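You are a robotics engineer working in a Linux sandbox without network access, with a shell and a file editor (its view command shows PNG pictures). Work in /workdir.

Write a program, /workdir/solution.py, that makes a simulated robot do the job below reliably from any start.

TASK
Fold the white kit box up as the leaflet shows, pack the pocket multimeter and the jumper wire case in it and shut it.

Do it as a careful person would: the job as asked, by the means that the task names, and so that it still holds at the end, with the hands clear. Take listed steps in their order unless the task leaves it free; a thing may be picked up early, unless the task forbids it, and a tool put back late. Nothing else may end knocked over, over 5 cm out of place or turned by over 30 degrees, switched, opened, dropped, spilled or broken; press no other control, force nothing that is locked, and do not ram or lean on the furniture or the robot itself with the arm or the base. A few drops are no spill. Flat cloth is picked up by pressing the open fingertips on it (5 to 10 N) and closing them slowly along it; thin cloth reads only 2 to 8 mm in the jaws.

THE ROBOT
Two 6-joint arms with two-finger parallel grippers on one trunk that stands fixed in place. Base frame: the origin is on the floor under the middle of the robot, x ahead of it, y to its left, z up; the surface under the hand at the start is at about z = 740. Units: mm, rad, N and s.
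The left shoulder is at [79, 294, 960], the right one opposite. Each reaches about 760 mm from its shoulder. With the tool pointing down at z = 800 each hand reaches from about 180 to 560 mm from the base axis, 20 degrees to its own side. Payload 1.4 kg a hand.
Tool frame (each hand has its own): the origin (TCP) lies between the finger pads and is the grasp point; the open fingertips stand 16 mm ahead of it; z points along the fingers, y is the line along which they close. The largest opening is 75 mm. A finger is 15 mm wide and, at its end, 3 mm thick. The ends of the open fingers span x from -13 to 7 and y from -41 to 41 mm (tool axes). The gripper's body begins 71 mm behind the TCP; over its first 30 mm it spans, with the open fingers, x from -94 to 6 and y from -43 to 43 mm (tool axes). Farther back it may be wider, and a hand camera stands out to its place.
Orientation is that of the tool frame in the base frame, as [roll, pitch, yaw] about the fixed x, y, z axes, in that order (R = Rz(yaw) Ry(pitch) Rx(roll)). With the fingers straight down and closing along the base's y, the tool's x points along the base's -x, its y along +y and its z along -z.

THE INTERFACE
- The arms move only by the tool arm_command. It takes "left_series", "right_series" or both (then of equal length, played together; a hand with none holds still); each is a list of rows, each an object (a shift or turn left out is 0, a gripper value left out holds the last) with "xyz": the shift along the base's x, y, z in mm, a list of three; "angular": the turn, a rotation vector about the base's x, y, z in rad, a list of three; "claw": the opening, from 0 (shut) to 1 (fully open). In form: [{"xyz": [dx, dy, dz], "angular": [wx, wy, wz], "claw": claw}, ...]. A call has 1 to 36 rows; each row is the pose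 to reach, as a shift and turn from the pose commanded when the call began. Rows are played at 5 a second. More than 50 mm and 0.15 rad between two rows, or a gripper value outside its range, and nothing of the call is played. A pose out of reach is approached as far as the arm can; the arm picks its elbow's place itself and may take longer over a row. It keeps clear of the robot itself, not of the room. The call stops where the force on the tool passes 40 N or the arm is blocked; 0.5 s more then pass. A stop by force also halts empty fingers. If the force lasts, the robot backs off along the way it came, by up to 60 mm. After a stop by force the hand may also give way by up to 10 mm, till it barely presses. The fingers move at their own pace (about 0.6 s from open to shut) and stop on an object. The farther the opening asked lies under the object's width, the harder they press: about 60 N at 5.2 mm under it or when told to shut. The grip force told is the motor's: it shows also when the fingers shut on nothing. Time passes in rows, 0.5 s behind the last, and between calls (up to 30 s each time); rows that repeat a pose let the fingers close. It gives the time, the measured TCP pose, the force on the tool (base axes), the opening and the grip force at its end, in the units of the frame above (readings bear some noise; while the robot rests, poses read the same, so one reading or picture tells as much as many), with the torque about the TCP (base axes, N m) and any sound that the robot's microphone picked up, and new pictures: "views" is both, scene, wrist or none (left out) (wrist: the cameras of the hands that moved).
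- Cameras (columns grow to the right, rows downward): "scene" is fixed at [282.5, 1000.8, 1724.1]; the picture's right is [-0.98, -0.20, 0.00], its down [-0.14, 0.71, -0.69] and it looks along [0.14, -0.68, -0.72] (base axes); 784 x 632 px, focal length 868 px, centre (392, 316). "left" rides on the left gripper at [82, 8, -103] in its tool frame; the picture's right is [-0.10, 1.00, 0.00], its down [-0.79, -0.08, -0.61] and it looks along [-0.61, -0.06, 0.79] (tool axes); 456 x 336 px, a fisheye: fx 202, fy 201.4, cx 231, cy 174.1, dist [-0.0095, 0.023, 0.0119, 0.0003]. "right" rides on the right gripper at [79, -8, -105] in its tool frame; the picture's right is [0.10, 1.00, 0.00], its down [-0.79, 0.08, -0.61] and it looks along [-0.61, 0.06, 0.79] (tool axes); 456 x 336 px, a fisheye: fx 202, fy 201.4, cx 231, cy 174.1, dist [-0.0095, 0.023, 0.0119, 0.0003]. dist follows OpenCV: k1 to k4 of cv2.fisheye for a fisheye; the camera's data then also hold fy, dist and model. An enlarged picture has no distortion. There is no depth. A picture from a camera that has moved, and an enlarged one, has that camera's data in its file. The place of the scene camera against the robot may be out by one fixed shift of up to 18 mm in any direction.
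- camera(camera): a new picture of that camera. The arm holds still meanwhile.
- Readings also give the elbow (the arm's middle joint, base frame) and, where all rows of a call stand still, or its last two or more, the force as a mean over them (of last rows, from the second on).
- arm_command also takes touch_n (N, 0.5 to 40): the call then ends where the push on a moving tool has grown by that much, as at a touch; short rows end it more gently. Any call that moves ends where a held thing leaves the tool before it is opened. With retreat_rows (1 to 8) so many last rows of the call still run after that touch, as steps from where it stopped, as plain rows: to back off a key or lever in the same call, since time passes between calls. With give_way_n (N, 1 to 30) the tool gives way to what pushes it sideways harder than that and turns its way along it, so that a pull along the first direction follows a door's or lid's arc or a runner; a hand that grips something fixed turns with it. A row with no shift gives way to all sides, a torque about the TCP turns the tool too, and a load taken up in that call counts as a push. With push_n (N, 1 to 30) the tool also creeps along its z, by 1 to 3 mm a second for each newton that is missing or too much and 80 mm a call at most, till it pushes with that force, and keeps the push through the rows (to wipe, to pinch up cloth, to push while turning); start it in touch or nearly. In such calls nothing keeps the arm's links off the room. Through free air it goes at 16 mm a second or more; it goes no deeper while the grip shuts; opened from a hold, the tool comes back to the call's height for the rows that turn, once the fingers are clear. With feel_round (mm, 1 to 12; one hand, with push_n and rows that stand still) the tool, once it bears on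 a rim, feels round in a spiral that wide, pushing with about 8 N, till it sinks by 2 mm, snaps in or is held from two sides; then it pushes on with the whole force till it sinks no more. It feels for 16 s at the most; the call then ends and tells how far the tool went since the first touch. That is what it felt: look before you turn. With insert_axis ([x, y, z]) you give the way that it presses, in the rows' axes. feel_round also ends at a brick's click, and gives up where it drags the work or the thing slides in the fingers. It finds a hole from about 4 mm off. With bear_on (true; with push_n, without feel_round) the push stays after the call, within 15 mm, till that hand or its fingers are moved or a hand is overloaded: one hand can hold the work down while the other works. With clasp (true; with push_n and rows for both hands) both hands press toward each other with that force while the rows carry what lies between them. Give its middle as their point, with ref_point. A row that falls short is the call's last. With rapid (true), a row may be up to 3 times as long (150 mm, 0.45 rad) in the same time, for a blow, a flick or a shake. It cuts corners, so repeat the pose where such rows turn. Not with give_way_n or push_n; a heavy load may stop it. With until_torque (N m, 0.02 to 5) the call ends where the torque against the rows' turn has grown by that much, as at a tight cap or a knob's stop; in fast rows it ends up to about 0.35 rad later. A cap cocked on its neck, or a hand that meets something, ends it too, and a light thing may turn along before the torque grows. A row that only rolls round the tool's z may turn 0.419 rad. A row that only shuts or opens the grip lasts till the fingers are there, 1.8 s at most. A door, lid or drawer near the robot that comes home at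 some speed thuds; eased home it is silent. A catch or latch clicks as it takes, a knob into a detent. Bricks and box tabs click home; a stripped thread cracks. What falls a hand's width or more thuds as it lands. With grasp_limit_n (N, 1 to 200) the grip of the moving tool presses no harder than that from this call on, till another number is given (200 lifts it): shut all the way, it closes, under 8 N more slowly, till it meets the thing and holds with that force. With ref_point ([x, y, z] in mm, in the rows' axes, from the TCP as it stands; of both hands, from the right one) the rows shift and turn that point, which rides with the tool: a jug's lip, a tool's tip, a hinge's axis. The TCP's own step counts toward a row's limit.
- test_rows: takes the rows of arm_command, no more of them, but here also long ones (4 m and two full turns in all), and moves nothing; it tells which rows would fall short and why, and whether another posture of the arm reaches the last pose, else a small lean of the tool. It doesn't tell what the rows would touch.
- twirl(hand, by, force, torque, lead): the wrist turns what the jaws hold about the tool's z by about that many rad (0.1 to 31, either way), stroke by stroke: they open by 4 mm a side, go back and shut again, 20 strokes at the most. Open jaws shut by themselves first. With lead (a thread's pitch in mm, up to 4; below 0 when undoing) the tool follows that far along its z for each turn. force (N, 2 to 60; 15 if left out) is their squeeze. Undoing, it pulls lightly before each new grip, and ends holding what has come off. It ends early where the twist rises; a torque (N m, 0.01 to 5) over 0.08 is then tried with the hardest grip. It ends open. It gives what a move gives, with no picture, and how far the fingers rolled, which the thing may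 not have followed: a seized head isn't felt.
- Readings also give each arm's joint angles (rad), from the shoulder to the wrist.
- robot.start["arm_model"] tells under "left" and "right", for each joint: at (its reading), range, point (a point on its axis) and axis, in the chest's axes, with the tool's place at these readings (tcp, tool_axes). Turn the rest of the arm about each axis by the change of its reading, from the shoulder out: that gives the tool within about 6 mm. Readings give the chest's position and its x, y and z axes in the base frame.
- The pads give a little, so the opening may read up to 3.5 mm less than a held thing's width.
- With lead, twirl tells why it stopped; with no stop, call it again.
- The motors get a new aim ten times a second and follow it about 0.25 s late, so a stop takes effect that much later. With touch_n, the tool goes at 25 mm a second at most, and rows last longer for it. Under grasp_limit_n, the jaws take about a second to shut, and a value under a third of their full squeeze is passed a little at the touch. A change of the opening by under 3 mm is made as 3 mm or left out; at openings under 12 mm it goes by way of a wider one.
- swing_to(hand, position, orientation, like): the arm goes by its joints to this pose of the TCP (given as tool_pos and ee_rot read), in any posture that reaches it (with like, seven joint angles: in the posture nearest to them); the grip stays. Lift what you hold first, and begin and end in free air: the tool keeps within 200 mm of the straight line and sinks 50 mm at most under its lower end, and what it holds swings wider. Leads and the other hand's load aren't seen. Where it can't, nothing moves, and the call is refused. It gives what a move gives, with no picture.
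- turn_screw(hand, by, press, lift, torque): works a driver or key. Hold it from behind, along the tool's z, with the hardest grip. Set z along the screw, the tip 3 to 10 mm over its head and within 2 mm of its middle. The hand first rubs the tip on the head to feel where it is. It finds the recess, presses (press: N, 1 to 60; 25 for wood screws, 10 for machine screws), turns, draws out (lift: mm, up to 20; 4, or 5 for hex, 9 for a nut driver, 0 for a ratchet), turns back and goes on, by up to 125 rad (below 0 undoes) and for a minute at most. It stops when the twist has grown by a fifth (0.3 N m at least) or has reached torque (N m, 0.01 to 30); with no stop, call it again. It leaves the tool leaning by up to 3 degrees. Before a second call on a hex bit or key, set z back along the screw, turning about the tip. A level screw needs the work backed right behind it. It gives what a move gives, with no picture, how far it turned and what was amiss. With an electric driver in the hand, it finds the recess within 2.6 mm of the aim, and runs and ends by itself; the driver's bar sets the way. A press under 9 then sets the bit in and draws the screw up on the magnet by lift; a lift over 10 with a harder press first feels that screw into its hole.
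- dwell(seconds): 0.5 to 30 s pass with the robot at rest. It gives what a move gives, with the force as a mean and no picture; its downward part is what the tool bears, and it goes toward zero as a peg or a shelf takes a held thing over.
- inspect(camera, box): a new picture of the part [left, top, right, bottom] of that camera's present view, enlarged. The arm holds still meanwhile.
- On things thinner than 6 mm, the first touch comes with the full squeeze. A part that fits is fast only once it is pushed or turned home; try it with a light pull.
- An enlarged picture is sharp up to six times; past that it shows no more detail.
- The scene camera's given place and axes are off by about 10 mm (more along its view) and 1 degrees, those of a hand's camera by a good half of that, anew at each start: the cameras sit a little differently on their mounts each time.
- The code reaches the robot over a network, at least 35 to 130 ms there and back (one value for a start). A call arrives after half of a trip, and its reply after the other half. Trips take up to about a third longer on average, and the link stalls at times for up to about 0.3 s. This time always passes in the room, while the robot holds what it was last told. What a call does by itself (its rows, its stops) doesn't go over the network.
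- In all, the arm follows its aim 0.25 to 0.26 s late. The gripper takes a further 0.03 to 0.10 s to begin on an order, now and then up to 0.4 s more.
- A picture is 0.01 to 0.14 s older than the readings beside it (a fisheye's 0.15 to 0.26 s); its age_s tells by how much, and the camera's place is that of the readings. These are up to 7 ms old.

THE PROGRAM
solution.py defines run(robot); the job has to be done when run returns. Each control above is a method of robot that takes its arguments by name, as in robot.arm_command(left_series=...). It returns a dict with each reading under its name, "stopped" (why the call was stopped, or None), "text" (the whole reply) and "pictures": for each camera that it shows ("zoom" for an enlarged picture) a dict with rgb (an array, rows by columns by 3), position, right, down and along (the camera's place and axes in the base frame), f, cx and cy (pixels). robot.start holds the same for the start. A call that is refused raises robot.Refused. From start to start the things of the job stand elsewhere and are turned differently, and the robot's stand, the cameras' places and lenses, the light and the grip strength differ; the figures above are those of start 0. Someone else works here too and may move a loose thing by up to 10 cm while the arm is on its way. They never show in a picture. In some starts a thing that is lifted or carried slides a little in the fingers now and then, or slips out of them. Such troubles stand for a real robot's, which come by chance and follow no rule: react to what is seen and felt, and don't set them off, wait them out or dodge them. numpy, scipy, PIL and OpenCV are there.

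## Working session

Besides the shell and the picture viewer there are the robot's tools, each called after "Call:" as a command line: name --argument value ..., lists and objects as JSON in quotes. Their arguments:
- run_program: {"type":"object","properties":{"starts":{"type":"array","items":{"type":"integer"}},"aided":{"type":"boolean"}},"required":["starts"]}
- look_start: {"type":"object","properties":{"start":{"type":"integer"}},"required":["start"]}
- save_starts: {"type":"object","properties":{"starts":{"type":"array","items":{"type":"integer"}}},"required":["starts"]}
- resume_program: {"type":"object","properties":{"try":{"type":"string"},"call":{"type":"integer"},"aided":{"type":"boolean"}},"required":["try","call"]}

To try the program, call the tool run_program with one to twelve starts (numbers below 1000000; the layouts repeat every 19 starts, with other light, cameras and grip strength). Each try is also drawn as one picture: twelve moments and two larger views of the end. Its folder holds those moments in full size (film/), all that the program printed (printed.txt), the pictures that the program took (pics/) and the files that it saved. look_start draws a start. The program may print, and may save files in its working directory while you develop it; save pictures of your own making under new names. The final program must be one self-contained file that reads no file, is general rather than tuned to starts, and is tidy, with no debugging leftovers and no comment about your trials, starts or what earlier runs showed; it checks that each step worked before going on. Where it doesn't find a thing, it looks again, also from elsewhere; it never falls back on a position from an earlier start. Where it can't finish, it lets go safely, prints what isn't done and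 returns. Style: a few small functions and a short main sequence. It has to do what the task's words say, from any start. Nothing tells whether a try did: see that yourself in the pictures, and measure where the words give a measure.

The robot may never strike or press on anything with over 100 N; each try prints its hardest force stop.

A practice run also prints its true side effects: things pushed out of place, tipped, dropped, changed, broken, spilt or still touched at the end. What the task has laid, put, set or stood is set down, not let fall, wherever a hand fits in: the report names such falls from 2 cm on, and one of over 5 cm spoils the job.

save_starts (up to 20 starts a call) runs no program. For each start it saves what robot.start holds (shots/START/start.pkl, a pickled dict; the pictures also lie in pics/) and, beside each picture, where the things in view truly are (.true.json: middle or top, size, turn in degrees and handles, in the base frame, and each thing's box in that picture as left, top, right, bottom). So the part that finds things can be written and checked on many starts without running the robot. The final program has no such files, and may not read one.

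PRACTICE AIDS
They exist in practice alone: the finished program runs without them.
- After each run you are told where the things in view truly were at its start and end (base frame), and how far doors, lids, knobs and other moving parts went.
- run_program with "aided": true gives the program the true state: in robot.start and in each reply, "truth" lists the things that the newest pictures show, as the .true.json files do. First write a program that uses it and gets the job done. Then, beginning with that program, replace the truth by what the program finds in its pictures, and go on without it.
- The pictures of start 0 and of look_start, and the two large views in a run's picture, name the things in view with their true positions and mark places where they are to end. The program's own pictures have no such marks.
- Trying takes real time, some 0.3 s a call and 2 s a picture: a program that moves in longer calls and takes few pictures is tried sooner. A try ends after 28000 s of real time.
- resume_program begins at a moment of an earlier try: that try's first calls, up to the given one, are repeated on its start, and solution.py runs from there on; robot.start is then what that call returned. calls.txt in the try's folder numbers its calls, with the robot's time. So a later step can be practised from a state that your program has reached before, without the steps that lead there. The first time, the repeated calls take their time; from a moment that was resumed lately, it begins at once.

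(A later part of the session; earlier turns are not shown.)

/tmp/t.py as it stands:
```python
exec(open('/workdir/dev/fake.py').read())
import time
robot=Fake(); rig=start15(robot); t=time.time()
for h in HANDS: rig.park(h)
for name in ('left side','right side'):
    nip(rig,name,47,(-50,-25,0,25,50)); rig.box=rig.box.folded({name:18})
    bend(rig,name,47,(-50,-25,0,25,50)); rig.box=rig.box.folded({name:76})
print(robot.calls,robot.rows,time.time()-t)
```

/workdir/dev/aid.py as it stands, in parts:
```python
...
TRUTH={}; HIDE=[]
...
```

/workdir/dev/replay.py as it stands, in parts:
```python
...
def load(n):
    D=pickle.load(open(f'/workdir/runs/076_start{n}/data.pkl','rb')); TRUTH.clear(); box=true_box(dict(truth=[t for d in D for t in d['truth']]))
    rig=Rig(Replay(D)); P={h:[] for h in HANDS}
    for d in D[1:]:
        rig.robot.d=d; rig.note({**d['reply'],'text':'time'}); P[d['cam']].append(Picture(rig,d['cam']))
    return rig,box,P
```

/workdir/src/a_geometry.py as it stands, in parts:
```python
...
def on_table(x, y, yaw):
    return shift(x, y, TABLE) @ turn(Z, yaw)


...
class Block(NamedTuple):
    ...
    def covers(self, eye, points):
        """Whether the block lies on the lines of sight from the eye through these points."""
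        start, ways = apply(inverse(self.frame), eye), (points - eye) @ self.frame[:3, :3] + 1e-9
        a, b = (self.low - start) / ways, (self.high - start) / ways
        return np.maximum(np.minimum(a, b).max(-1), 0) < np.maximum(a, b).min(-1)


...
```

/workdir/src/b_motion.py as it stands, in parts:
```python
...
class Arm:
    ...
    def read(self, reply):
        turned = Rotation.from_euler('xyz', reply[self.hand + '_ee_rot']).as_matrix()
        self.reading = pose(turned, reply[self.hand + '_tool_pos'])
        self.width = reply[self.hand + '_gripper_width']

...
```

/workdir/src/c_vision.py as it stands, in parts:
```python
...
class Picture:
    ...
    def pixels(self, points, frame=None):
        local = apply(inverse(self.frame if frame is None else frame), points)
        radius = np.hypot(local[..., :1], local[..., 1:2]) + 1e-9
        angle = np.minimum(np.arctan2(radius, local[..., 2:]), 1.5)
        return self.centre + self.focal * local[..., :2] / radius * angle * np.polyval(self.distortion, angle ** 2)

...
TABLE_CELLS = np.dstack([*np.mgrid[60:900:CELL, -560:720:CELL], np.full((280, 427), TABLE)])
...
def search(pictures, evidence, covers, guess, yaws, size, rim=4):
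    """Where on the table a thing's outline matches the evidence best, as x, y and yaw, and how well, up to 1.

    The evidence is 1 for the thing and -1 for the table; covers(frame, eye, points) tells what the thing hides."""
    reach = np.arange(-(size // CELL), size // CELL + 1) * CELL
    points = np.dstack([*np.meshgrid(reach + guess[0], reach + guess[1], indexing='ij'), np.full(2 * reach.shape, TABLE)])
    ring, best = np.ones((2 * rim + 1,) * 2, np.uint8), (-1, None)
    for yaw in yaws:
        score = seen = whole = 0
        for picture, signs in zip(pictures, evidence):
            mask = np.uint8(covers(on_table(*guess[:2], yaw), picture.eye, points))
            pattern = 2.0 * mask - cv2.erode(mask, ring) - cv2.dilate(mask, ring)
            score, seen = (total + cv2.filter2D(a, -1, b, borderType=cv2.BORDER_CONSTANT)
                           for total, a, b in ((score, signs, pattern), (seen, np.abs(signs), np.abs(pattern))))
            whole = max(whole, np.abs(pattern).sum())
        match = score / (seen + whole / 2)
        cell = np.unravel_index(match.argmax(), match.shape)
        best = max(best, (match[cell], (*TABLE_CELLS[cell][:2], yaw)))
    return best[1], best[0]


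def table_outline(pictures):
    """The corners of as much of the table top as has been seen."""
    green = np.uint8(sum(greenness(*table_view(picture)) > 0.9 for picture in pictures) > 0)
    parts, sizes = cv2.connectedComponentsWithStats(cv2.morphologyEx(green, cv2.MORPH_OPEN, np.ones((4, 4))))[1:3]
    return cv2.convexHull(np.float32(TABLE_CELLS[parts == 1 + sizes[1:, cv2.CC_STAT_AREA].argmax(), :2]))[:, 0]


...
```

```bash
cd /workdir; cat src/d_folding.py
```

```text
# ---------------------------------------------------------------- folding

class Grasp(NamedTuple):
    """A way to come at a panel: with which hand, where along its crease, slanted how far and which way round."""
    hand: str
    along: float
    skew: float
    flip: int

    def step(self, crease, point, lean, width, finger=0, force=np.zeros(3)):
        """The fingers parallel to a panel folded by lean, with a fingertip (1 inner, -1 outer, 0 both) at the point."""
        out, slant = ray(lean), ray(self.skew)
        z = -out * slant[0] + Z * slant[1]
        x = self.flip * (out * slant[1] + Z * slant[0])
        axes = np.array([x, cross(z, x), z]).T
        tip = np.array([np.interp(x @ out, (-0.1, 0.1), (5, -8)) if abs(self.skew) < 45 else -1.5, finger * width / 2 * (axes[:, 1] @ ray(lean + 90)), 16])
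        return Step(crease @ pose(axes, point + self.along * Z - axes @ tip), width, force, tip)

    def astride(self, crease, angle, radius, width, force=np.zeros(3)):
        return self.step(crease, radius * ray(angle), angle, width, force=force)


def grasps(hands, alongs, skews, cheap_skew=8):
    middle = np.mean(alongs)
    return [(skew / cheap_skew + abs(along - middle) / 30, Grasp(hand, along, sign * skew, -sign))
            for hand in hands for along in alongs for skew in skews for sign in (1, -1)]


def pointing(azimuth, tilt, roll):
    """Tool axes: the fingers point down, with the wrist tilted toward the azimuth."""
    return (turn(ray(azimuth + 90), tilt) @ turn(Z, azimuth + roll) @ turn(Y, 180))[:3, :3]


def touching(axes, point, toward, width=0, force=0):
    """The step in which the shut fingertips, coming along `toward`, touch a face at the point and push on it."""
    corners = np.array([(x, y, 16) for x in (-8, 5) for y in (-3, 3)])
    reach = corners @ axes.T @ toward
    tip = corners[reach > reach.max() - 1].mean(0)
    return Step(pose(axes, point - axes @ tip), width, force * toward, tip)


def holds(rig, hand, force=14):
    """Ways for a hand to press the base down, leaning out of the other hand's way."""
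    away = heading(rig.box.frame) + 90 * SIDE[hand]
    return [((45 - tilt) / 5 + abs(swing) / 15 + abs(abs(roll) - 90) / 15 + abs(x) / 30 + abs(y - 50) / 30,
             touching(pointing(away + swing, tilt, roll), apply(rig.box.frame, (x, y, CARD)), -Z, force=force))
            for swing in (0, -30, 30) for tilt in (45, 35, 25) for roll in (90, -90, 55, -55, 125, -125)
            for x in (0, -45, 45) for y in ((50,) if hand == 'left' else (-25, 0, 25, 50))]


def hold(rig, hand, work, box=None):
    """A hand presses the base down where it leaves room for the other hand's steps."""
    arm, mate = rig.arms[hand], rig.arms[other(hand)].bulk(work)
    if arm.step.force.any() and rig.clearance(hand, [arm.step], box, mate=mate) > 4:
        return
    step = best_of('hold the box', holds(rig, hand), lambda s: min(
        rig.clearance(hand, [s], box, mate=mate), rig.alone(hand, [s, s.lifted(60)])))
    let_go(rig, hand)
    if rig.clearance(hand, [step, step.lifted(60)]) < 20:
        rig.park(other(hand))
    rig.travel(hand, step.lifted(60))
    rig.move(hand, [step.lifted(10)], pace=20, squeeze=FIRM)
    rig.move(hand, [step.lifted(-4)], pace=4)
    rig.move(hand, [step], pace=16)


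def let_go(rig, hand):
    step = rig.arms[hand].step
    if step.force.any():
        rig.move(hand, [step.lifted(0)], pace=20)
        if rig.arms[hand].width > step.width + 1:
            rig.grip(hand, 36)
        rig.move(hand, [rig.arms[hand].step.lifted(60)], pace=20)


def nip(rig, name, depth, alongs, hands=HANDS, gap=6, inset=20, force=24, squeeze=12, tweak=0):
    """Raise a flat panel's edge off the table: one finger pins the card inside the crease, the other lifts the edge.

    A first small lift leaves the edge a little up, so that the second gets a good hold of it."""
    crease, width = rig.box.crease(name), min(depth + gap + inset, WIDEST - 1)
    pin, level = np.array([depth + gap - width, CARD / 2, 0]), 90 - np.degrees(CARD / width) + tweak

    def steps(grasp):
        down = grasp.step(crease, pin, level - 1, width, 1)
        pressed = down._replace(force=-force * Z, at=down.at * (1, 0.65, 1))
        rocked = [grasp.step(crease, pin, level + lean, width - gap * min(lean + 1, 3) / 3 - lean / 4, 1, -force * Z)
                  for lean in (0, 2, 5, 14, 23)]
        return [down.lifted(50), down.lifted(8), down.lifted(-5), pressed], rocked

    grasp = best_of('raise the ' + name, grasps(hands, alongs, (0, 12, 24), 2), lambda g: (
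        rig.alone if len(hands) > 1 else rig.clearance)(g.hand, sum(steps(g), [])[::2]))
    hand, arm = grasp.hand, rig.arms[grasp.hand]
    (above, near, touching, pressing), rocked = steps(grasp)

    def tell(tag):
        T = inverse(crease) @ arm.pose
        a, b = sorted((apply(T, (5, s * arm.width / 2, 16)) for s in (1, -1)), key=lambda p: p[0])
        debug(' ', tag, f'in {a[0]:.1f},{a[1]:.1f} out {b[0]:.1f},{b[1]:.1f} lean {np.degrees(np.arctan2(-T[1, 2], -T[0, 2])):.1f} w{arm.width} F{rig.reply[hand + "_contact_force"][2]:.0f} g{rig.reply[hand + "_gripper_force"]:.0f}')

    def lift(steps, seconds):
        shut = [step._replace(width=0) for step in steps]
        rig.play(hand, shut[:3], pace=4, squeeze=squeeze)
        if arm.width > depth - 12:
            rig.play(hand, shut[3:], pace=12, rest=5 * seconds)
        tell('rocked')
        held = arm.width > depth - 12
        rig.play(hand, [arm.step._replace(width=min(arm.width + 10, WIDEST))], rest=1)
        return held

    if len(hands) > 1:
        rig.park(other(hand))
    rig.travel(hand, above)
    for _ in range(4):
        rig.move(hand, [near], pace=20, rest=1, squeeze=FIRM)
        rig.settle(hand)
        rig.move(hand, [touching], pace=4)
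        for count in (4, 5, 5, 5):
            rig.move(hand, [pressing._replace(width=min(arm.width + 3, width))], pace=14)
            tell('press')
            held = lift(rocked[:count], 2)
            if not held:
                break
        rig.move(hand, [arm.step.lifted(0), arm.step.lifted(45)], pace=20)
        arm.trim *= 0
        if held:
            return
        rig.move(hand, [above], pace=20)
    raise Failed(f'the {name} will not come off the table')


def pinching(grasp, crease, depth, now, lean=84):
    """Steps that take a raised edge between the jaws: the outer pad carries it up while they close."""
    bite = min(depth * ray(now)[1] - 2, 15)
    ready = grasp.step(crease, depth * ray(now) - bite * ray(lean) + 9 * X, lean, 56, -1)
    closing, inward = [], -crease[:3, 0]
    for width in (32, 20, 11, 3):
        angle = max(now, lean - np.degrees(np.arctan2(width - 3, bite)))
        step = grasp.step(crease, depth * ray(angle) - bite * ray(lean) - ray(lean + 90), lean, width, -1)
        closing.append(step._replace(width=0, force=(2 * inward - 2 * Z) * (width > 11)))
    return [ready.back(55), ready.back(8), ready, ready.moved(11 * inward)._replace(force=2 * inward)], closing, depth - bite


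def pinch(rig, hand, opened, closing):
    rig.travel(hand, opened[0])
    rig.move(hand, opened[1:2], pace=20)
    rig.move(hand, opened[2:3], pace=4)
    rig.settle(hand, 1.5)
    rig.move(hand, opened[3:], pace=6)
    rig.move(hand, closing[:1], pace=50, rest=7, squeeze=14)
    rig.move(hand, closing[1:], pace=4)
    rig.arms[hand].trim *= 0
    held = rig.grip(hand, 0)
    peek(rig, 'gripped', hand, hand)
    return 1 < held < 7


def swinging(grasp, crease, start, end, radius, moment=0):
    return [grasp.astride(crease, angle, radius, 0, moment / radius * crease[:3, :3] @ ray(angle + 90))
            for angle in np.linspace(start, end, 2 + int(abs(end - start) / 10))]


def bend(rig, name, depth, alongs, hands=HANDS, peak=153, force=27, seconds=7):
    """Take a raised panel between the jaws and crease it far enough over that it springs back to about upright."""
    crease, now = rig.box.crease(name), rig.box.angles[name]

    def steps(grasp):
        opened, closing, radius = pinching(grasp, crease, depth, now)

        def pressing(angle, lean, width, push, radius=depth - 11):
            force = moment / radius * ray(angle + 90) * (angle > 120) - push * ray(84)
            return grasp.step(crease, radius * ray(angle) + CARD / 2 * ray(angle - 90), lean, width, -1, crease[:3, :3] @ force)

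        moment = CREASE_MOMENT * (len(hands) == 1)
        over = swinging(grasp, crease, 85, 124, radius, moment)
        lean = min(108, 90 + np.degrees(((depth - 11) * ray(peak)[1] - 2) / 22))
        down = [pressing(141, 118, 12, force - 8), pressing((141 + peak) / 2, lean + 6, 19, force - 4),
                pressing(peak, lean, 22, force)]
        back = [pressing(140, 108, 26, 0), pressing(115, 100, 30, 0), pressing(80, 92, 34, 0)]
        return opened, closing, over, down, back + [back[-1].back(50)]

    grasp = best_of('bend the ' + name, grasps(hands, alongs, (0, 15, 25, 35)), lambda g: rig.alone(
        g.hand, sum(steps(g), [])[::2], moving=[name]))
    hand, (opened, closing, over, down, back) = grasp.hand, steps(grasp)
    if len(hands) > 1:
        rig.park(other(hand))
    else:
        hold(rig, other(hand), opened + over[::2] + down)
    if not pinch(rig, hand, opened, closing):
        rig.move(hand, [rig.arms[hand].step.back(50)], pace=20)
        return False
    rig.move(hand, over, pace=20)
    rig.settle(hand, 4)
    peek(rig, 'settled', hand, hand)
    rig.move(hand, down[:1], pace=8)
    peek(rig, 'in', hand, hand)
    rig.settle(hand, 3)
    peek(rig, 'settled', hand, hand)
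    rig.move(hand, down[1:], pace=10)
    rig.wait(seconds)
    peek(rig, 'peak', hand, hand)
    rig.arms[hand].trim *= 0
    rig.move(hand, back, pace=14)
    return True


def bend_flap(rig, peak=129):
    """Crease the flap so that it rests short of square, to spring against the front wall and hold the lid shut."""
    crease, now = rig.box.crease('lid flap'), rig.box.angles['lid flap']

    def steps(grasp):
        opened, closing, radius = pinching(grasp, crease, 38.3, now)
        back = swinging(grasp, crease, peak, 0.62 * peak, radius)
        loose = back[-1]._replace(width=30)
        return opened, closing, swinging(grasp, crease, 85, peak, radius), back, [loose, loose.back(50)]

    opened, closing, over, back, leaving = steps(best_of('bend the flap', grasps(['left'], (-30, 0, 30), (0, 15, 25)), lambda g: rig.alone(
        'left', sum(steps(g), [])[::2], moving=['lid flap'])))
    hold(rig, 'right', opened + over)
    pinch(rig, 'left', opened, closing)
    rig.move('left', over, pace=20)
    rig.settle('left', 3)
    rig.wait(7)
    peek(rig, 'peak', 'left', 'left')
    rig.arms['left'].trim *= 0
    rig.move('left', back, pace=20)
    rig.move('left', leaving[:1], rest=2)
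    rig.move('left', leaving[1:], pace=20)


def twisting(grasp, crease, now, start, peak, radius):
    """Steps that take a panel between the jaws from the end of its crease, and roll it round that."""
    opened = grasp.step(crease, radius * ray(now), start, 44)
    over = swinging(grasp, crease, start, peak, radius)
    back = swinging(grasp, crease, peak, 0.58 * peak, radius)
    loose = back[-1]._replace(width=24)
    return [opened.back(35), opened], over, back, [loose, loose.back(35)]


def twist(rig, hand, name, options, steps, moving):
    holder = other(hand)
    stands = [rig.arms[holder].bulk([step]) for _, step in holds(rig, holder) if rig.alone(holder, [step]) > 6]

    def room(choice):
        work = sum(steps(choice), [])[::2]
        own, bulk = rig.alone(hand, work, moving=moving), rig.arms[hand].bulk(work)
        return own if own < -2 else min(own, max(apart(bulk, stand) for stand in stands))

    coming, over, back, leaving = steps(best_of('fold the ' + name, options, room))
    hold(rig, holder, coming + over[::2] + leaving)
    rig.travel(hand, coming[0])
    rig.move(hand, coming[1:], pace=15)
    rig.move(hand, over[:1], pace=5, rest=3, squeeze=FIRM)
    peek(rig, 'gripped', hand)
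    rig.move(hand, over[1:], pace=25)
    rig.wait(6)
    peek(rig, 'peak', hand)
    rig.move(hand, back, pace=25)
    rig.move(hand, leaving[:1], rest=2)
    rig.move(hand, leaving[1:], pace=20)


def fold_ear(rig, hand, name):
    side, now = PANELS[name].parent, rig.box.angles[name]
    up = np.sign(rig.box.crease(name)[2, 2])
    crease = rig.box.folded({side: 87}).crease(name)

    def steps(choice):
        grasp, ahead, peak = choice
        return twisting(grasp, crease, now, now + ahead, peak, 39)

    options = [(abs(slant) / 5 + ahead / 4 + (peak < 150) * 20 + (150 - peak) / 4,
                (Grasp(hand, 27 * up, -up * (90 + slant), flip), ahead, peak))
               for slant in (0, -8, -15, 8) for flip in (1, -1) for ahead in (0, 20, 40, 55) for peak in (150, 135, 120, 90)
               if peak > 1.7 * now + 10]
    twist(rig, hand, name, options, steps, [side])


def carry(rig, name, goal, hands=HANDS):
    """Take the box by a standing wall and slide it to the goal."""
    angle = rig.box.angles[name]
    way = [Box(blend(rig.box.frame, goal, share), rig.box.angles) for share in np.linspace(0, 1, 5)]

    def steps(grasp):
        return [grasp.astride(box.crease(name), angle, 25, 0) for box in way]

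    def room(grasp):
        first, *_, last = steps(grasp)
        return min(rig.alone(grasp.hand, [step._replace(width=44), step.back(50)], box=box, moving=[name])
                   for step, box in ((first, way[0]), (last, way[-1])))

    grasp = best_of('move the box', grasps(hands, (-35, 0, 35), (0, 15, 25, 35)), room)
    hand, (first, *rest) = grasp.hand, steps(grasp)
    rig.park(other(hand))
    rig.travel(hand, first._replace(width=44).back(50))
    rig.move(hand, [first._replace(width=44)], pace=15)
    rig.grip(hand, 0)
    rig.move(hand, rest, pace=12, rest=1)
    rig.grip(hand, 30)
    rig.move(hand, [rig.arms[hand].step.back(50)], pace=20)
    rig.box = way[-1]


def rolled(box, wall, top):
    """The box with its front wall at one angle, and another shared by the two creases at that wall's top."""
    return box.folded({'front wall': wall, 'wall top': top / 2, 'inner wall': top / 2})


def raise_front(rig):
    """Take the inner wall by its edge and draw the front wall up against the ears."""
    box, crease = rig.box, rig.box.crease('wall top')
    edge = apply(inverse(crease) @ box.frames['inner wall'], (0, -179, CARD / 2))
    now, depth = np.degrees(np.arctan2(edge[1], edge[0])), np.hypot(*edge[:2])

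    def steps(grasp):
        opened, closing, radius = pinching(grasp, crease, depth, now)

        def at(wall, top, force):
            return grasp.astride(rolled(box, wall, top).crease('inner wall'), top / 2, radius - 3, 0, force)

        up = [at(wall, 82 - wall * 0.8, wall / 25 * box.frame[:3, :3] @ (0, ray(wall)[1], ray(wall)[0]))
              for wall in np.linspace(0, 88, 8)]
        return opened, closing, up, [at(70, 14, 0 * Z), at(54, 14, 0 * Z)]

    grasp = best_of('raise the front wall', grasps(['right'], (-15, 0, 15), (0, 15, 25)), lambda g: rig.clearance(
        'right', sum(steps(g), [])[::2], moving=['front wall']))
    opened, closing, up, back = steps(grasp)
    pinch(rig, 'right', opened, closing)
    rig.move('right', up, pace=12)
    rig.wait(6)
    peek(rig, 'peak', 'right')
    rig.move('right', back, pace=12)
    rig.grip('right', 30)
    rig.move('right', [rig.arms['right'].step.back(50)], pace=20)


def roll_over(rig):
    """One finger rolls the inner wall over the ears, the other backs the front wall; then they squeeze both."""
    box, crease = rig.box, rig.box.crease('front wall')
    wall, top = box.angles['front wall'], box.angles['wall top'] + box.angles['inner wall']

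    def steps(grasp):
        def at(inward, height, width, lean=90, push=(0, 0)):
            return grasp.step(crease, np.array([-inward, height, 0]), lean, width, 1, crease[:3, :3] @ (-push[0], -push[1], 0))

        def behind(wall, off, lean):
            inner = inverse(crease) @ rolled(box, wall, top).crease('inner wall')
            outward, height, _ = apply(inner, (28, -off, 0))
            return at(-outward, height, 56, lean)

        near = behind(wall, 20, 75)
        over = [behind(wall, 5, 75), behind(70, 3, 85), behind(90, 0, 90)]
        over += [at(28, 63, 56, push=(1, 4)), at(30, 48, 56, push=(1, 6)), at(29, 36, 48, push=(0, 7))]
        down = [at(24, 26, 28, push=(0, 7)), at(16, 12, 19, push=(0, 5)), at(8, 8, 11, push=(0, 2))]
        return [near.back(60), near], over, [step._replace(width=0) for step in down]

    def room(grasp):
        way = sum(steps(grasp), [])
        return min(rig.clearance('right', way[:-1], moving=['front wall']),
                   max(rig.clearance('left', [s], rolled(box, 90, 180), mate=rig.arms['right'].bulk(way[-1:])) for _, s in props(rig)[::5]))

    grasp = best_of('roll the wall over', grasps(['right'], (-45, 0, 45), (0, 12, 24), 3), room)
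    coming, over, squeezing = steps(grasp)
    rig.travel('right', coming[0])
    rig.move('right', coming[1:], pace=20)
    rig.move('right', over, pace=10)
    peek(rig, 'over', 'right')
    rig.move('right', squeezing[:1], pace=10, rest=3, squeeze=10)
    peek(rig, 'light', 'right')
    rig.move('right', squeezing[1:], pace=6, rest=6, squeeze=FIRM)
    peek(rig, 'down', 'right')
    rig.move('right', [squeezing[-1]._replace(force=-15 * Z)], pace=14)
    peek(rig, 'squeezed', 'right')
    rig.box = rolled(box, 90, 180)
    save(rig, 'squeezed')


def props(rig, opening=14):
    """Ways for the left hand to stand one fingertip on the base, with the other against the inner wall."""
    options = []
    for swing, tilt, roll, x in itertools.product((0, -20, 20), (45, 55, 35), (90, -90), (0, -45, 45)):
        axes = pointing(heading(rig.box.frame) + 90 + swing, tilt, roll)
        corners = np.array([(a, b * (opening / 2 + 3), 16) for a in (-8, 5) for b in (-1, 1)])
        local = corners @ axes.T @ rig.box.frame[:3, :3]
        lowest = corners[np.argsort(local[:, 2])[:2]].mean(0)
        place = apply(rig.box.frame, (x, -73.3 - local[:, 1].min(), CARD - local[:, 2].min()))
        options.append((abs(swing) / 5 + abs(tilt - 45) / 3, Step(pose(axes, place), opening, -20 * Z, lowest)))
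    return options


def prop(rig):
    inward = rig.box.frame[:3, 1]
    step = best_of('prop the inner wall', props(rig), lambda s: rig.clearance('left', [s, s.lifted(8).moved(30 * inward)]))
    held = rig.arms['left'].step
    rig.move('left', [held.lifted(0), held.lifted(25)], pace=20)
    rig.travel('left', step.lifted(25).moved(50 * inward))
    rig.move('left', [step.lifted(6).moved(12 * inward)], pace=15)
    rig.move('left', [step.lifted(4)._replace(force=-3 * inward)], pace=4)
    peek(rig, 'against', 'left')
    rig.move('left', [step._replace(force=-3 * inward - 3 * Z)], pace=4)
    rig.move('left', [step._replace(force=-3 * inward + step.force)], pace=16)
    peek(rig, 'propped', 'left')


def press_home(rig):
    """Press on the front wall's top till its tabs click into the base."""
    loose = rig.arms['right'].step.lifted(0)._replace(width=40)
    rig.move('right', [loose], rest=2, squeeze=FIRM)
    peek(rig, 'loose', 'right')
    rig.move('right', [loose.lifted(75)], pace=20)
    yaw = heading(rig.box.frame)
    options = [(tilt / 3 + abs(x) / 30 + abs(abs(roll) - 90) / 10,
                Step(pose(axes, apply(rig.box.frame, (x, -76, 53)) - axes @ TIP), 0, -28 * Z))
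               for tilt, azimuth in ((0, 0), (15, -45), (15, -135), (25, 180), (25, 0)) for roll in (90, -90, 55, -55, 125, -125) for x in (0, -45, 45)
               for axes in [(turn(ray(yaw + azimuth + 90), tilt) @ turn(Z, yaw + roll) @ turn(Y, 180))[:3, :3]]]
    step = best_of('press the wall home', options, lambda s: rig.clearance('right', [s, s.lifted(30)]))
    rig.travel('right', step.lifted(30))
    rig.move('right', [step.lifted(8)], pace=10)
    peek(rig, 'above', 'right')
    rig.move('right', [step._replace(force=-3 * Z)], pace=4)
    rig.move('right', [step._replace(force=-22 * Z)], pace=14)
    peek(rig, f'press', 'right')
    for w in (18, 22, 26):
        rig.move('left', [rig.arms['left'].step._replace(width=w)], rest=3)
        peek(rig, f'push', 'left')
    rig.move('right', [step._replace(force=-30 * Z)], pace=14)
    peek(rig, f'press', 'right')
    let_go(rig, 'right')


def raise_lid(rig):
    """Take the lid by a wing and draw the back wall up against the ears."""
    box = rig.box

    def steps(choice):
        name, grasp = choice

        def at(wall, lid, force=0):
            raised = box.folded({'back wall': wall, 'lid': lid})
            return grasp.astride(raised.crease(name), box.angles[name], 25, 0, force * raised.frames['lid'][:3, 2])

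        up = [at(wall, wall / 12, wall / 90) for wall in np.linspace(0, 64, 9)]
        opened, loose = up[0]._replace(width=40), at(38, 0)._replace(width=30)
        return [opened.back(50), opened], up, [at(50, 0), at(38, 0)], [loose, loose.back(45)]

    options = [(abs(skew - 35) / 8, (name, Grasp('left', side * along, side * skew, flip)))
               for name, side in (('right lid wing', 1), ('left lid wing', -1))
               for along in (40, 60) for skew in (30, 38, 46) for flip in (1, -1)]
    coming, up, back, leaving = steps(best_of('raise the lid', options, lambda c: rig.alone(
        'left', sum(steps(c), [])[::2], moving=['back wall'])))
    hold(rig, 'right', up, box.folded({'back wall': 70, 'lid': 6}))
    rig.travel('left', coming[0])
    rig.move('left', coming[1:], pace=12)
    rig.grip('left', 0)
    peek(rig, 'gripped', 'left')
    rig.move('left', up, pace=20)
    rig.wait(6)
    peek(rig, 'peak', 'left')
    rig.move('left', back, pace=20)
    rig.move('left', leaving[:1], rest=2)
    rig.move('left', leaving[1:], pace=20)
```

```bash
cd /workdir; cat src/e_packing.py; echo ------; cat dev/aid.py; echo ------; cat dev/replay.py; echo ------; cat dev/t.py; echo -----; cat dev/fake.py; echo ----; cat fk.py; echo ----; cat solution.py
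```

```text
# ---------------------------------------------------------------- packing and shutting

def taking(frame, flip, tilt, height=4):
    """The step in which the open jaws stand astride a thing's width, tilted along its length."""
    axes = (frame @ turn(X, tilt) @ turn(Z, 90 * flip) @ turn(Y, 180))[:3, :3]
    return Step(pose(axes, apply(frame, (0, 0, height + abs(tilt) / 8)) - axes @ TIP), WIDEST)


def pack(rig, name, slot):
    thing = rig.things[name]
    width = 2 * thing.high[0]

    def steps(choice):
        flip, tilt, turned = choice
        return taking(thing.frame, flip, tilt), taking(rig.box.frame @ shift(slot, 12, CARD) @ turn(Z, turned), flip, tilt)

    def room(choice):
        take, put = steps(choice)
        return rig.clearance('right', [take, take.lifted(90), put.lifted(90), put._replace(width=width + 10)], but=[name])

    options = [(abs(tilt) / 2, (flip, tilt, turned)) for flip in (1, -1) for tilt in (0, 15, -15, 30, -30) for turned in (0, 180)]
    take, put = steps(best_of('pack the ' + name, options, room))
    rig.travel('right', take.lifted(60))
    rig.move('right', [take.lifted(28)], pace=20, squeeze=FIRM)
    rig.settle('right', 1.5)
    rig.move('right', [take], pace=8)
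    debug('held', rig.grip('right', 0, 30), rig.reply['right_contact_force'])
    rig.arms['right'].trim *= 0
    take, put = take._replace(width=0), put._replace(width=0)
    rig.move('right', [take.lifted(90)], pace=20)
    del rig.things[name]
    a, b = (joints_for('right', step.lifted(90).pose) for step in (take, put))
    rig.move('right', [Step(chain('right', a + (b - a) * s)[0], 0) for s in np.linspace(0, 1, 8)], pace=25)
    rig.move('right', [put.lifted(12)], pace=15)
    rig.settle('right', 1.5)
    peek(rig, 'over', 'right')
    rig.move('right', [put.lifted(-2)._replace(force=-2 * Z)], pace=4)
    peek(rig, 'down', 'right')
    rig.grip('right', width + 10)
    rig.move('right', [put._replace(width=width + 10).lifted(90)], pace=20)


def pushing(box, axes, wall, lid, radius=125, force=0 * Z):
    """The step in which a finger's back bears on the lid from behind."""
    frame = box.folded({'back wall': wall, 'lid': lid}).frames['lid']
    if wall + lid >= 90:
        return touching(axes, apply(frame, (0, 128.7 + radius, 0)), frame[:3, 2])._replace(force=force)
    corner = apply(frame, (0, 283, 0))
    return touching(axes, corner - (153 - radius) * Z + 3 * box.frame[:3, 1], -box.frame[:3, 1])._replace(force=force)


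def horns(box, depth=8):
    """Ways for the shut fingers to lie over the front wall's inner edge, as a ramp for the flap."""
    options = []
    for tilt, roll, x in itertools.product((30, 35), (90, -90), (0, -25, 25)):
        axes = pointing(heading(box.frame) - 90, tilt, roll)
        under = np.array([-1.5, -np.sign(axes[2, 1]) * (3.2 + depth * 0.22), 16 - depth])
        options.append((tilt - 30 + abs(x) / 8, Step(pose(axes, apply(box.frame, (x, -73.9, 51.5)) - axes @ under), 0)))
    return options


def shut_lid(rig):
    box = rig.box
    wall, lid = box.angles['back wall'], box.angles['lid']
    ahead = -box.frame[:3, 1]

    def steps(choice):
        roll, lean = choice

        def at(wall, lid):
            share = np.clip((wall + lid - 100) / 50, 0, 1)
            return pushing(box, pointing(heading(box.frame) + 90, lean * share, roll), wall, lid, 125 - 20 * share)

        first = at(wall, lid).moved(-22 * ahead)
        up = [at(angle, lid) for angle in np.linspace(wall, 90, 5)]
        return [first.lifted(50), first], up + [at(90, angle) for angle in np.linspace(lid, 68, 8)], [at(90, 78), at(90, 90)]

    def room(choice):
        coming, over, down = steps(choice[0])
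        mate = rig.arms['right'].bulk([choice[1], choice[1].back(40)])
        return min(rig.clearance('left', (coming + over)[::2] + down, moving=['back wall'], mate=mate),
                   rig.alone('right', [choice[1], choice[1].back(40)]))

    options = [(cost + abs(lean - 25) / 3, ((roll, lean), horn)) for cost, horn in horns(box) for lean in (25, 35) for roll in (90, -90)]
    choice, horn = best_of('shut the lid', options, room)
    coming, over, down = steps(choice)
    rig.travel('right', horn.moved(30 * Z - 6 * ahead))
    rig.move('right', [horn.moved(-6 * ahead)], pace=8, squeeze=FIRM)
    rig.settle('right')
    rig.move('right', [horn._replace(force=-2 * Z)], pace=3)
    peek(rig, 'horn', 'right')
    rig.travel('left', coming[0])
    rig.move('left', coming[1:], pace=15, squeeze=FIRM)
    rig.move('left', over, pace=12)
    peek(rig, 'over', 'left')
    for force in (2, 5, 8, 12):
        rig.move('left', [down[0]._replace(force=force * (ahead / 4 - Z))], pace=8, rest=2)
        peek(rig, f'press {force}', 'left')
    peek(rig, 'horn', 'right')
    rig.move('left', [down[1]._replace(force=8 * (ahead / 3 - Z))], pace=8)
    rig.move('right', [horn.back(40)], pace=5)
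    peek(rig, 'out', 'left')
    rig.park('right')
    rig.move('left', [down[1]._replace(force=12 * (ahead / 3 - Z))], pace=8)
    rig.wait(6)
    peek(rig, 'pressed', 'left')
    rig.move('left', [down[1]], pace=10)
    rig.move('left', [down[1].lifted(12)], pace=4)
    peek(rig, 'off', 'left')
    rig.move('left', [down[1].lifted(90)], pace=10)
    rig.park('left')
    peek(rig, 'off', 'left')
    rig.wait(20)
    peek(rig, 'later', 'left')
------
# development harness: builds the namespace from src/*.py, with truth-based beliefs
import glob,pickle,os,json
for f in sorted(glob.glob('/workdir/src/*.py')): exec(compile(open(f).read(),f,'exec'))
np.set_printoptions(suppress=True,precision=1,linewidth=200)
RIG=[None]; QUIET=(' ',)
def fmt(a):
    if isinstance(a,(float,np.floating)): return round(float(a),1)
    if isinstance(a,tuple): return tuple(fmt(x) for x in a)
    if isinstance(a,dict): return {k:fmt(v) for k,v in a.items()}
    return a
def debug(*a):
    if not str(a[0]).startswith(QUIET): print(*[fmt(x) for x in a],flush=True)
def describe(o):
    if isinstance(o,np.ndarray) and o.shape==(3,3): o=Step(pose(o),0)
    if isinstance(o,Step): return f"z{np.round(o.pose[:3,2],2).tolist()} x{np.round(o.pose[:3,0],2).tolist()}"
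    if isinstance(o,tuple): return ' '.join(str(describe(x)) for x in o)
    return fmt(o)
TRUTH={}; HIDE=[]
def true_box(reply):
    for t in reply.get('truth') or []: TRUTH[t['name'].replace('white kit box','').strip() or 'base']=t
    new={t['name'].replace('white kit box','').strip() or 'base':t for t in reply.get('truth') or []}
    ang={k:t['now'] for k,t in TRUTH.items() if 'now' in t}
    b=TRUTH['base']; x0=np.r_[b['centre'][:2],b['yaw']]
    flat=Box(pose(),ang)
    loc=[];tgt=[]
    for k,t in new.items():
        if 'pivot' in t:
            a=flat.crease(k); loc.append((a[:3,3],a[:3,2])); tgt.append(t['pivot'])
    def res(x):
        B=on_table(*x); out=[x[:2]-x0[:2],[(x[2]-x0[2])*.7]]
        for (p,a),t in zip(loc,tgt): out.append(np.cross(apply(B,p)-t,B[:3,:3]@a))
        return np.concatenate(out)
    x=least_squares(res,x0).x
    return Box(on_table(*x),ang)
SHORT=lambda k:''.join(w[0] for w in k.split())+('' if k!='lid flap' else 'p')
def show(box): return f"{box.frame[0,3]:.0f},{box.frame[1,3]:.0f},{heading(box.frame):.1f} "+(f"z{TRUTH['base']['centre'][2]} t{TRUTH['base']['tilt']} " if TRUTH['base']['centre'][2]>742 else '')+' '.join(f'{SHORT(k)}={v:.0f}' for k,v in box.angles.items() if abs(v)>1 and SHORT(k) not in HIDE)
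def key(r): return '/workdir/dev/states/'+'_'.join(f'{v:.0f}' for v in [r['time_s'],*r['left_tool_pos'],*r['right_tool_pos']])+'.pkl'
def nums(f): return np.array(os.path.basename(f)[:-4].split('_'),float)
def peek(rig,tag,hand=None,cam='scene'):
    box=rig.box
    if cam:
        r=rig.robot.camera(camera=cam); box=true_box(r)
        pickle.dump(({h:(a.command,tuple(a.step),a.trim) for h,a in rig.arms.items()},TRUTH),open(key(rig.reply),'wb'))
    s=''
    if hand:
        a=rig.arms[hand]; B=inverse(box.frame); e=B[:3,:3]@(a.pose[:3,3]-a.step.pose[:3,3]); de=np.degrees(B[:3,:3]@rotvec(a.pose[:3,:3]@a.step.pose[:3,:3].T))
        s=f" | {hand[0]} {apply(B@a.pose,(5,a.width/2,16))}{apply(B@a.pose,(5,-a.width/2,16))} e{e}{de} w{a.width} F{np.round(rig.reply[hand+'_contact_force']).astype(int)}"
        s=' '.join(s.split())
    debug(f"[{rig.reply['time_s']}]",tag,show(box)+s)
    return box
def see(rig,tag='',cam=None):
    if cam: true_box(rig.robot.camera(camera=cam))
    rig.box=peek(rig,tag)
def save(rig,name):
    pickle.dump({h:(a.command,tuple(a.step),a.offsets) for h,a in rig.arms.items()},open(f'/workdir/dev/ck_{name}.pkl','wb'))
    rig.robot.dwell(seconds=.5); debug('CHECKPOINT',name)
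def start15(robot,name=None):
    rig=Rig(robot); RIG[0]=rig; rig.reply=robot.start
    for h,o in (('left',[0.04,0.5,-0.45,0.28,-0.65,-5.03]),('right',[-1.16,2.22,-2.56,3.6,0.17,-3.37])):
        a=rig.arms[h]; a.offsets=np.radians(o); a.step=Step(a.pose,a.width)
    if name:
        for h,(c,s,o) in pickle.load(open(f'/workdir/dev/ck_{name}.pkl','rb')).items(): rig.arms[h].command=c; rig.arms[h].step=Step(*s)
    elif near:=[f for f in sorted(glob.glob('/workdir/dev/states/*.pkl'),key=os.path.getmtime) if np.abs(nums(f)-nums(key(robot.start))).max()<2.5]:
        arms,truth=pickle.load(open(near[-1],'rb')); TRUTH.update(truth)
        for h,(c,s,t) in arms.items(): rig.arms[h].command=c; rig.arms[h].step=Step(*s); rig.arms[h].trim=t
    else: debug('NO STATE')
    rig.things['leaflet']=Block('leaflet',on_table(635,175,11)@turn(Y,27),(0,-210,0),(150,210,297))
    see(rig,'start')
    return rig

def sim(rig,**a):
    if rig.robot.__class__.__name__=='Fake': rig.box=rig.box.folded({LONG[k]:v for k,v in a.items()})
LONG={SHORT(k):k for k in PANELS}

def items(rig):
    for k in ('pocket multimeter','jumper wire case'):
        t=TRUTH[k]; a=np.array(t['size'])/2
        rig.things[k]=Block(k,on_table(*t['centre'][:2],t['yaw']),(-a[0],-a[1],0),(a[0],a[1],2*a[2]))
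------
exec(open('/workdir/dev/aid.py').read())
import time,sys
class Replay:
    def __init__(s,D): s.start=D[0]['reply']
    def camera(s,camera): return dict(pictures={camera:s.d['pic']})
def load(n):
    D=pickle.load(open(f'/workdir/runs/076_start{n}/data.pkl','rb')); TRUTH.clear(); box=true_box(dict(truth=[t for d in D for t in d['truth']]))
    rig=Rig(Replay(D)); P={h:[] for h in HANDS}
    for d in D[1:]:
        rig.robot.d=d; rig.note({**d['reply'],'text':'time'}); P[d['cam']].append(Picture(rig,d['cam']))
    return rig,box,P
------
exec(open('/workdir/dev/replay.py').read())
tiles=[]
def poly(im,P,c): cv2.polylines(im,[np.int32((np.array(P)[:,:2]-(60,-560))/CELL*16)[:,::-1].copy()],True,c,1,cv2.LINE_AA,4)
for n in range(10):
    rig,box,P=load(n); t=time.time(); out=[]
    for h in HANDS: rig.arms[h].mount=mounting(P[h][:5])
    rig.belief.reset(PLACE_PART,np.r_[box.frame[:2,3],heading(box.frame)],(25,25,5))
    pics=P['left'][:5]+P['right'][2:5]+P['right'][:2]
    for p in pics: fit_outline(rig,p)
    for p in pics: fit_outline(rig,p); p.place(rig,p.errors)
    rig.box=believed_box(rig.belief.mean); t=time.time()
    far=P['left'][:3]+P['right'][:3]
    rig.table=table_outline(far); L=find_leaflet(rig,P['left'][:3]+P['right'][2:3]); t1=time.time()-t
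    d=rig.box.frame[:2,3]-box.frame[:2,3]
    out=[rig.table[:,0].min()-d[0],rig.table[:,1].min(),L and np.r_[L.frame[:2,3]-d,heading(L.frame)]]
    views=[table_view(p) for p in far]; im=np.zeros_like(views[0])
    for v in views[::-1]: m=v.sum(0)>0; m&=(greenness(*im)<.5)|(im.sum(0)==0); im[:,m]=v[:,m]
    im=np.ascontiguousarray(im.transpose(1,2,0).astype('u1'))
    poly(im,rig.table,(255,255,0))
    if L: poly(im,apply(L.frame,[(0,-210,0),(0,210,0)]),(255,0,0))
    for k in ITEM_SIZES:
        b=find_item(rig,k,P['right'][:3]); T=TRUTH[k]
        out+=[round(rig.match,2),b and np.r_[b.frame[:2,3]-d-T['centre'][:2],(heading(b.frame)-T['yaw']+90)%180-90]]
        if b: poly(im,apply(b.frame,[(x*b.high[0],y*b.high[1],0) for x,y in ((1,1),(1,-1),(-1,-1),(-1,1))]),(255,0,255))
    print(n,*[fmt(o) for o in out],round(t1,1),round(time.time()-t,1)); tiles.append(im[::-1,::-1])
cv2.imwrite('/workdir/m.png',np.vstack([np.hstack((tiles+[0*im]*2)[k:k+4]) for k in (0,4,8)])[...,::-1])
-----
# offline stand-in for the robot: follows commands exactly
exec(open('/workdir/dev/aid.py').read())
class Fake:
    def __init__(s,n=15):
        s.start=pickle.load(open(f'/workdir/shots/{n}/start.pkl','rb')); s.r=dict(s.start); s.n=n; s.rows=0; s.calls=0
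        s.r['truth']=json.load(open(f'/workdir/shots/{n}/pics/000_scene.true.json'))['things']
    def arm_command(s,**k):
        s.calls+=1
        for h in HANDS:
            if h+'_series' in k:
                r=k[h+'_series'][-1]; s.rows+=len(k[h+'_series'])
                s.r[h+'_tool_pos']=np.array(s.r[h+'_tool_pos'])+r['xyz']
                s.r[h+'_ee_rot']=(Rotation.from_rotvec(r['angular'])*Rotation.from_euler('xyz',s.r[h+'_ee_rot'])).as_euler('xyz')
                s.r[h+'_gripper_width']=max(2,r['claw']*75)
        return s.r
    def dwell(s,**k): return s.r
    def camera(s,**k): return s.r
----
exec(open('/workdir/dev/fake.py').read())
import time
src=open('/workdir/solution.py').read().split('\n',1)[1]; exec(src)
def save(*a): pass
_see=see
def peek(*a,**k): pass
def see(rig,tag='',cam=None):
    if rig.box is None: rig.box=true_box(rig.robot.camera())
robot=Fake(); t=time.time(); run(robot); print(robot.calls,robot.rows,time.time()-t)
----
exec(open('/workdir/dev/aid.py').read())
def run(robot):
    rig=Rig(robot); RIG[0]=rig; rig.reply=robot.start
    rig.box=Box(on_table(380,100,0))
    rig.things['leaflet']=Block('leaflet',on_table(500,150,0)@turn(Y,27),(0,-350,0),(150,350,297))
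    D=[]
    def shot(cam):
        r=robot.camera(camera=cam)
        if 'pictures' in r: D.append(dict(cam=cam,pic=r['pictures'].get(cam),reply={k:v for k,v in rig.reply.items() if k not in('pictures','truth')},truth=r.get('truth')))
    rig.park('right'); rig.park('left'); shot('scene')
    for hand in HANDS:
        s=SIDE[hand]
        if hand=='left': V=[(330,330,960,0,0,0),(370,100,970,180,20,180),(330,-20,950,0,0,0),(330,120,900,0,0,-90),(330,200,880,0,0,70),(350,100,830,90,35,-90),(380,150,820,90,40,0),(380,250,810,180,30,180),(300,100,800,0,0,-45),(420,150,800,180,15,90),(400,50,840,135,25,-100),(330,300,830,0,20,0)]
        else: V=[(330,-300,960,0,0,0),(420,-220,980,180,25,180),(330,-50,950,0,0,0),(330,0,900,0,0,90),(330,50,880,0,0,-30),(350,50,830,-90,35,90),(380,80,820,-90,40,0),(380,0,810,180,30,180),(300,0,800,0,0,45),(400,-50,800,180,15,-90),(400,100,840,-135,25,100),(300,100,830,-90,25,140)]
        for x,y,z,a,t,r in V:
            st=Step(pose(pointing(a,t,r),(x,y,z)),WIDEST)
            c=rig.clearance(hand,[st],working=False)
            if c<5: debug('skip',hand,x,y,z,c,rig.tightest); continue
            rig.travel(hand,st); rig.wait(.5); shot(hand)
        for w in (40,10):
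            rig.grip(hand,w); rig.wait(.5); shot(hand)
        rig.park(hand)
    pickle.dump(D,open('data.pkl','wb'))
```

```bash
cd /workdir; python - <<'E'
import re
s=open('src/c_vision.py').read()
a=s.index("    ring, best = np.ones((2 * rim"); b=s.index("def table_outline")
s=s[:a]+'''    ring, best = np.ones((2 * rim + 1,) * 2, np.uint8), (-1, None)
    for yaw in yaws:
        masks = [np.float32(covers(on_table(*guess[:2], yaw), picture.eye, points)) for picture in pictures]
        match = 1
        for border in (cv2.erode, cv2.dilate):
            patterns = [mask - border(mask, ring) for mask in masks]
            score, seen = (sum(cv2.filter2D(kind(a), -1, kind(b), borderType=cv2.BORDER_CONSTANT)
                               for a, b in zip(evidence, patterns)) for kind in (np.positive, np.abs))
            match = match * np.maximum(score / (seen + np.abs(patterns).sum((1, 2)).max() / 4), 0)
        cell = np.unravel_index(match.argmax(), match.shape)
        best = max(best, (match[cell] ** 0.5, (*TABLE_CELLS[cell][:2], yaw)))
    return best[1], best[0]


'''+s[b:]
s=s.replace("TABLE_CELLS[parts == 1 + sizes[1:, cv2.CC_STAT_AREA].argmax(), :2]","TABLE_CELLS[(parts > 0) & (sizes[parts, cv2.CC_STAT_AREA] > 400), :2]")
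open('src/c_vision.py','w').write(s)
E
python dev/t.py
```

```text
0 189.6 -392.0 [612.6 253.9 -13. ] 0.7 [  79.6 -269.1   52. ] 0.0 None 3.3 7.8
1 152.8 -494.0 [563.8 104.1  10. ] 0.5 [519.8  74.1 -78. ] 0.0 None 3.3 7.9
2 148.7 -401.0 [559.7 256.   -6. ] 0.5 [595.7 231.  -40. ] 0.4 [-0.3 -0.   0. ] 3.7 8.8
3 291.5 -296.0 [693.5 225.8  -3. ] 0.6 [ 371.5 -189.2   58. ] 0.0 None 4.4 9.1
4 288.3 -449.0 [705.3 202.3  -5. ] 0.6 [-195.7  286.3   26. ] 0.0 None 3.4 8.1
5 191.6 -494.0 [602.6 149.8  -4. ] 0.5 [ -11.4 -203.2  -38. ] 0.0 None 3.6 8.3
6 152.1 -398.0 [554.1 190.    6. ] 0.5 [296.1  57.   -7. ] 0.0 None 3.7 8.4
7 152.8 -443.0 [551.8 193.7  -4. ] 0.6 [594.8 -37.3 -29. ] 0.2 [ 1.8 -0.3 -1. ] 3.5 8.1
8 147.7 -407.0 [603.7 160.   -3. ] 0.5 [581.7 856.   84. ] 0.2 [2.7 2.  4. ] 3.6 8.2
9 236.3 -443.0 [692.3 135.6   7. ] 0.6 [-248.7  176.6   59. ] 0.0 None 3.6 8.0
```

View /workdir/m.png

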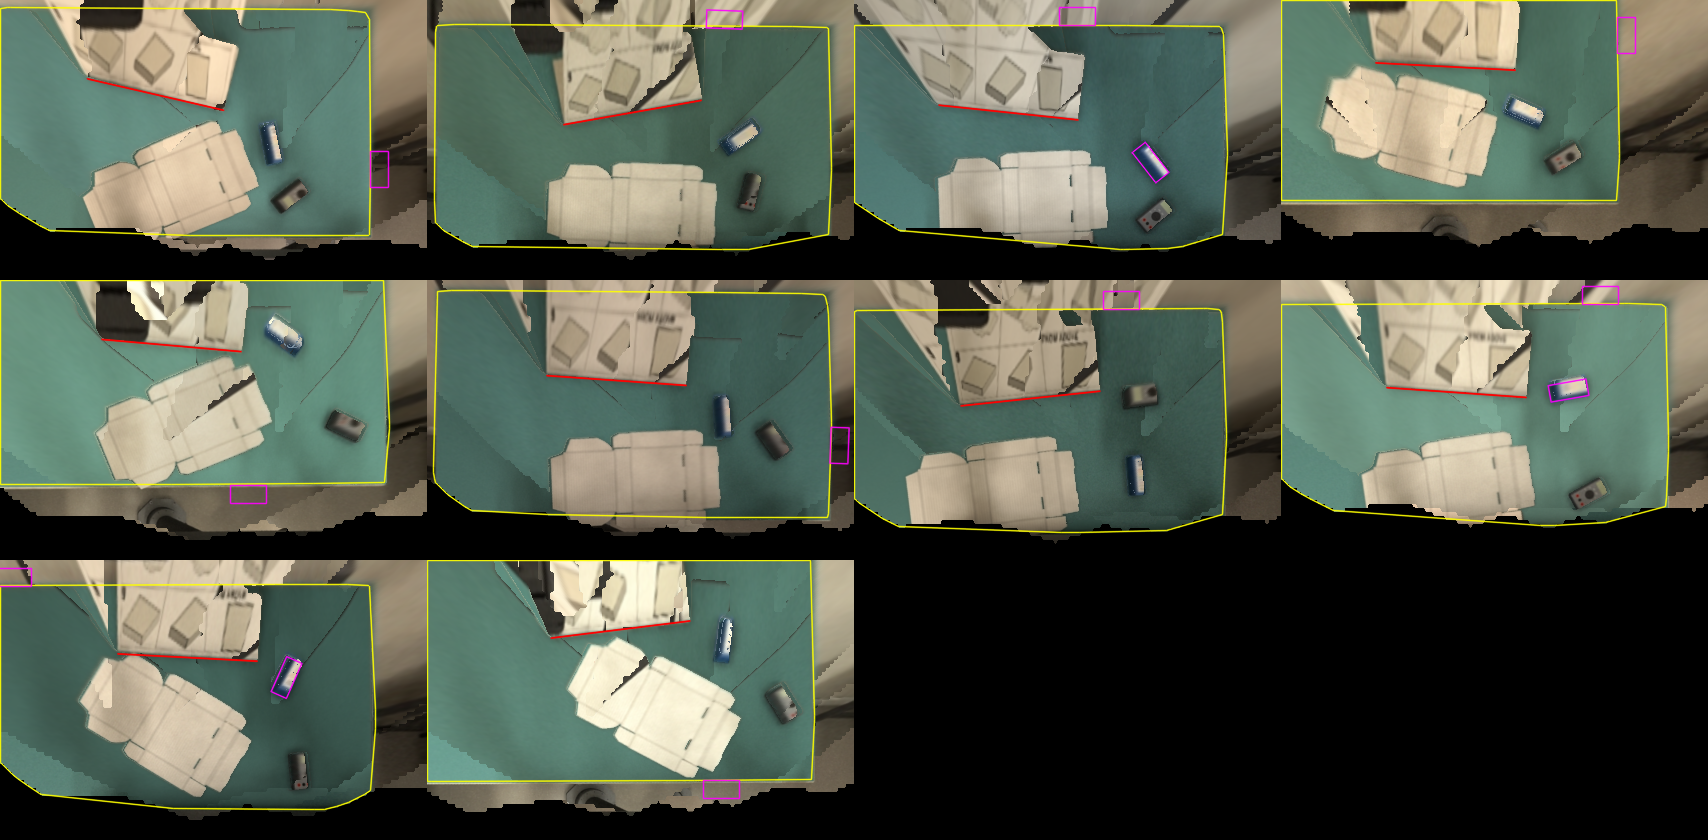

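```bash
cd /workdir; cat > dev/t2.py <<'E'
exec(open('/workdir/dev/replay.py').read())
rows=[]
for n in range(10):
    rig,box,P=load(n); row=[]
    for k in ITEM_SIZES:
        for p in P['right'][:2]:
            c=p.pixels(np.array(TRUTH[k]['centre']))
            im=cv2.getRectSubPix(p.rgb,(70,70),tuple(map(float,c))); row.append(cv2.resize(im,None,fx=2.5,fy=2.5))
    rows.append(np.hstack(row))
cv2.imwrite('/workdir/m.png',np.hstack([np.vstack(rows[:5]),np.vstack(rows[5:])])[...,::-1])
E
python dev/t2.py
```

```text
[ WARN:0@0.869] global loadsave.cpp:1063 imwrite_ Unsupported depth image for selected encoder is fallbacked to CV_8U.
```

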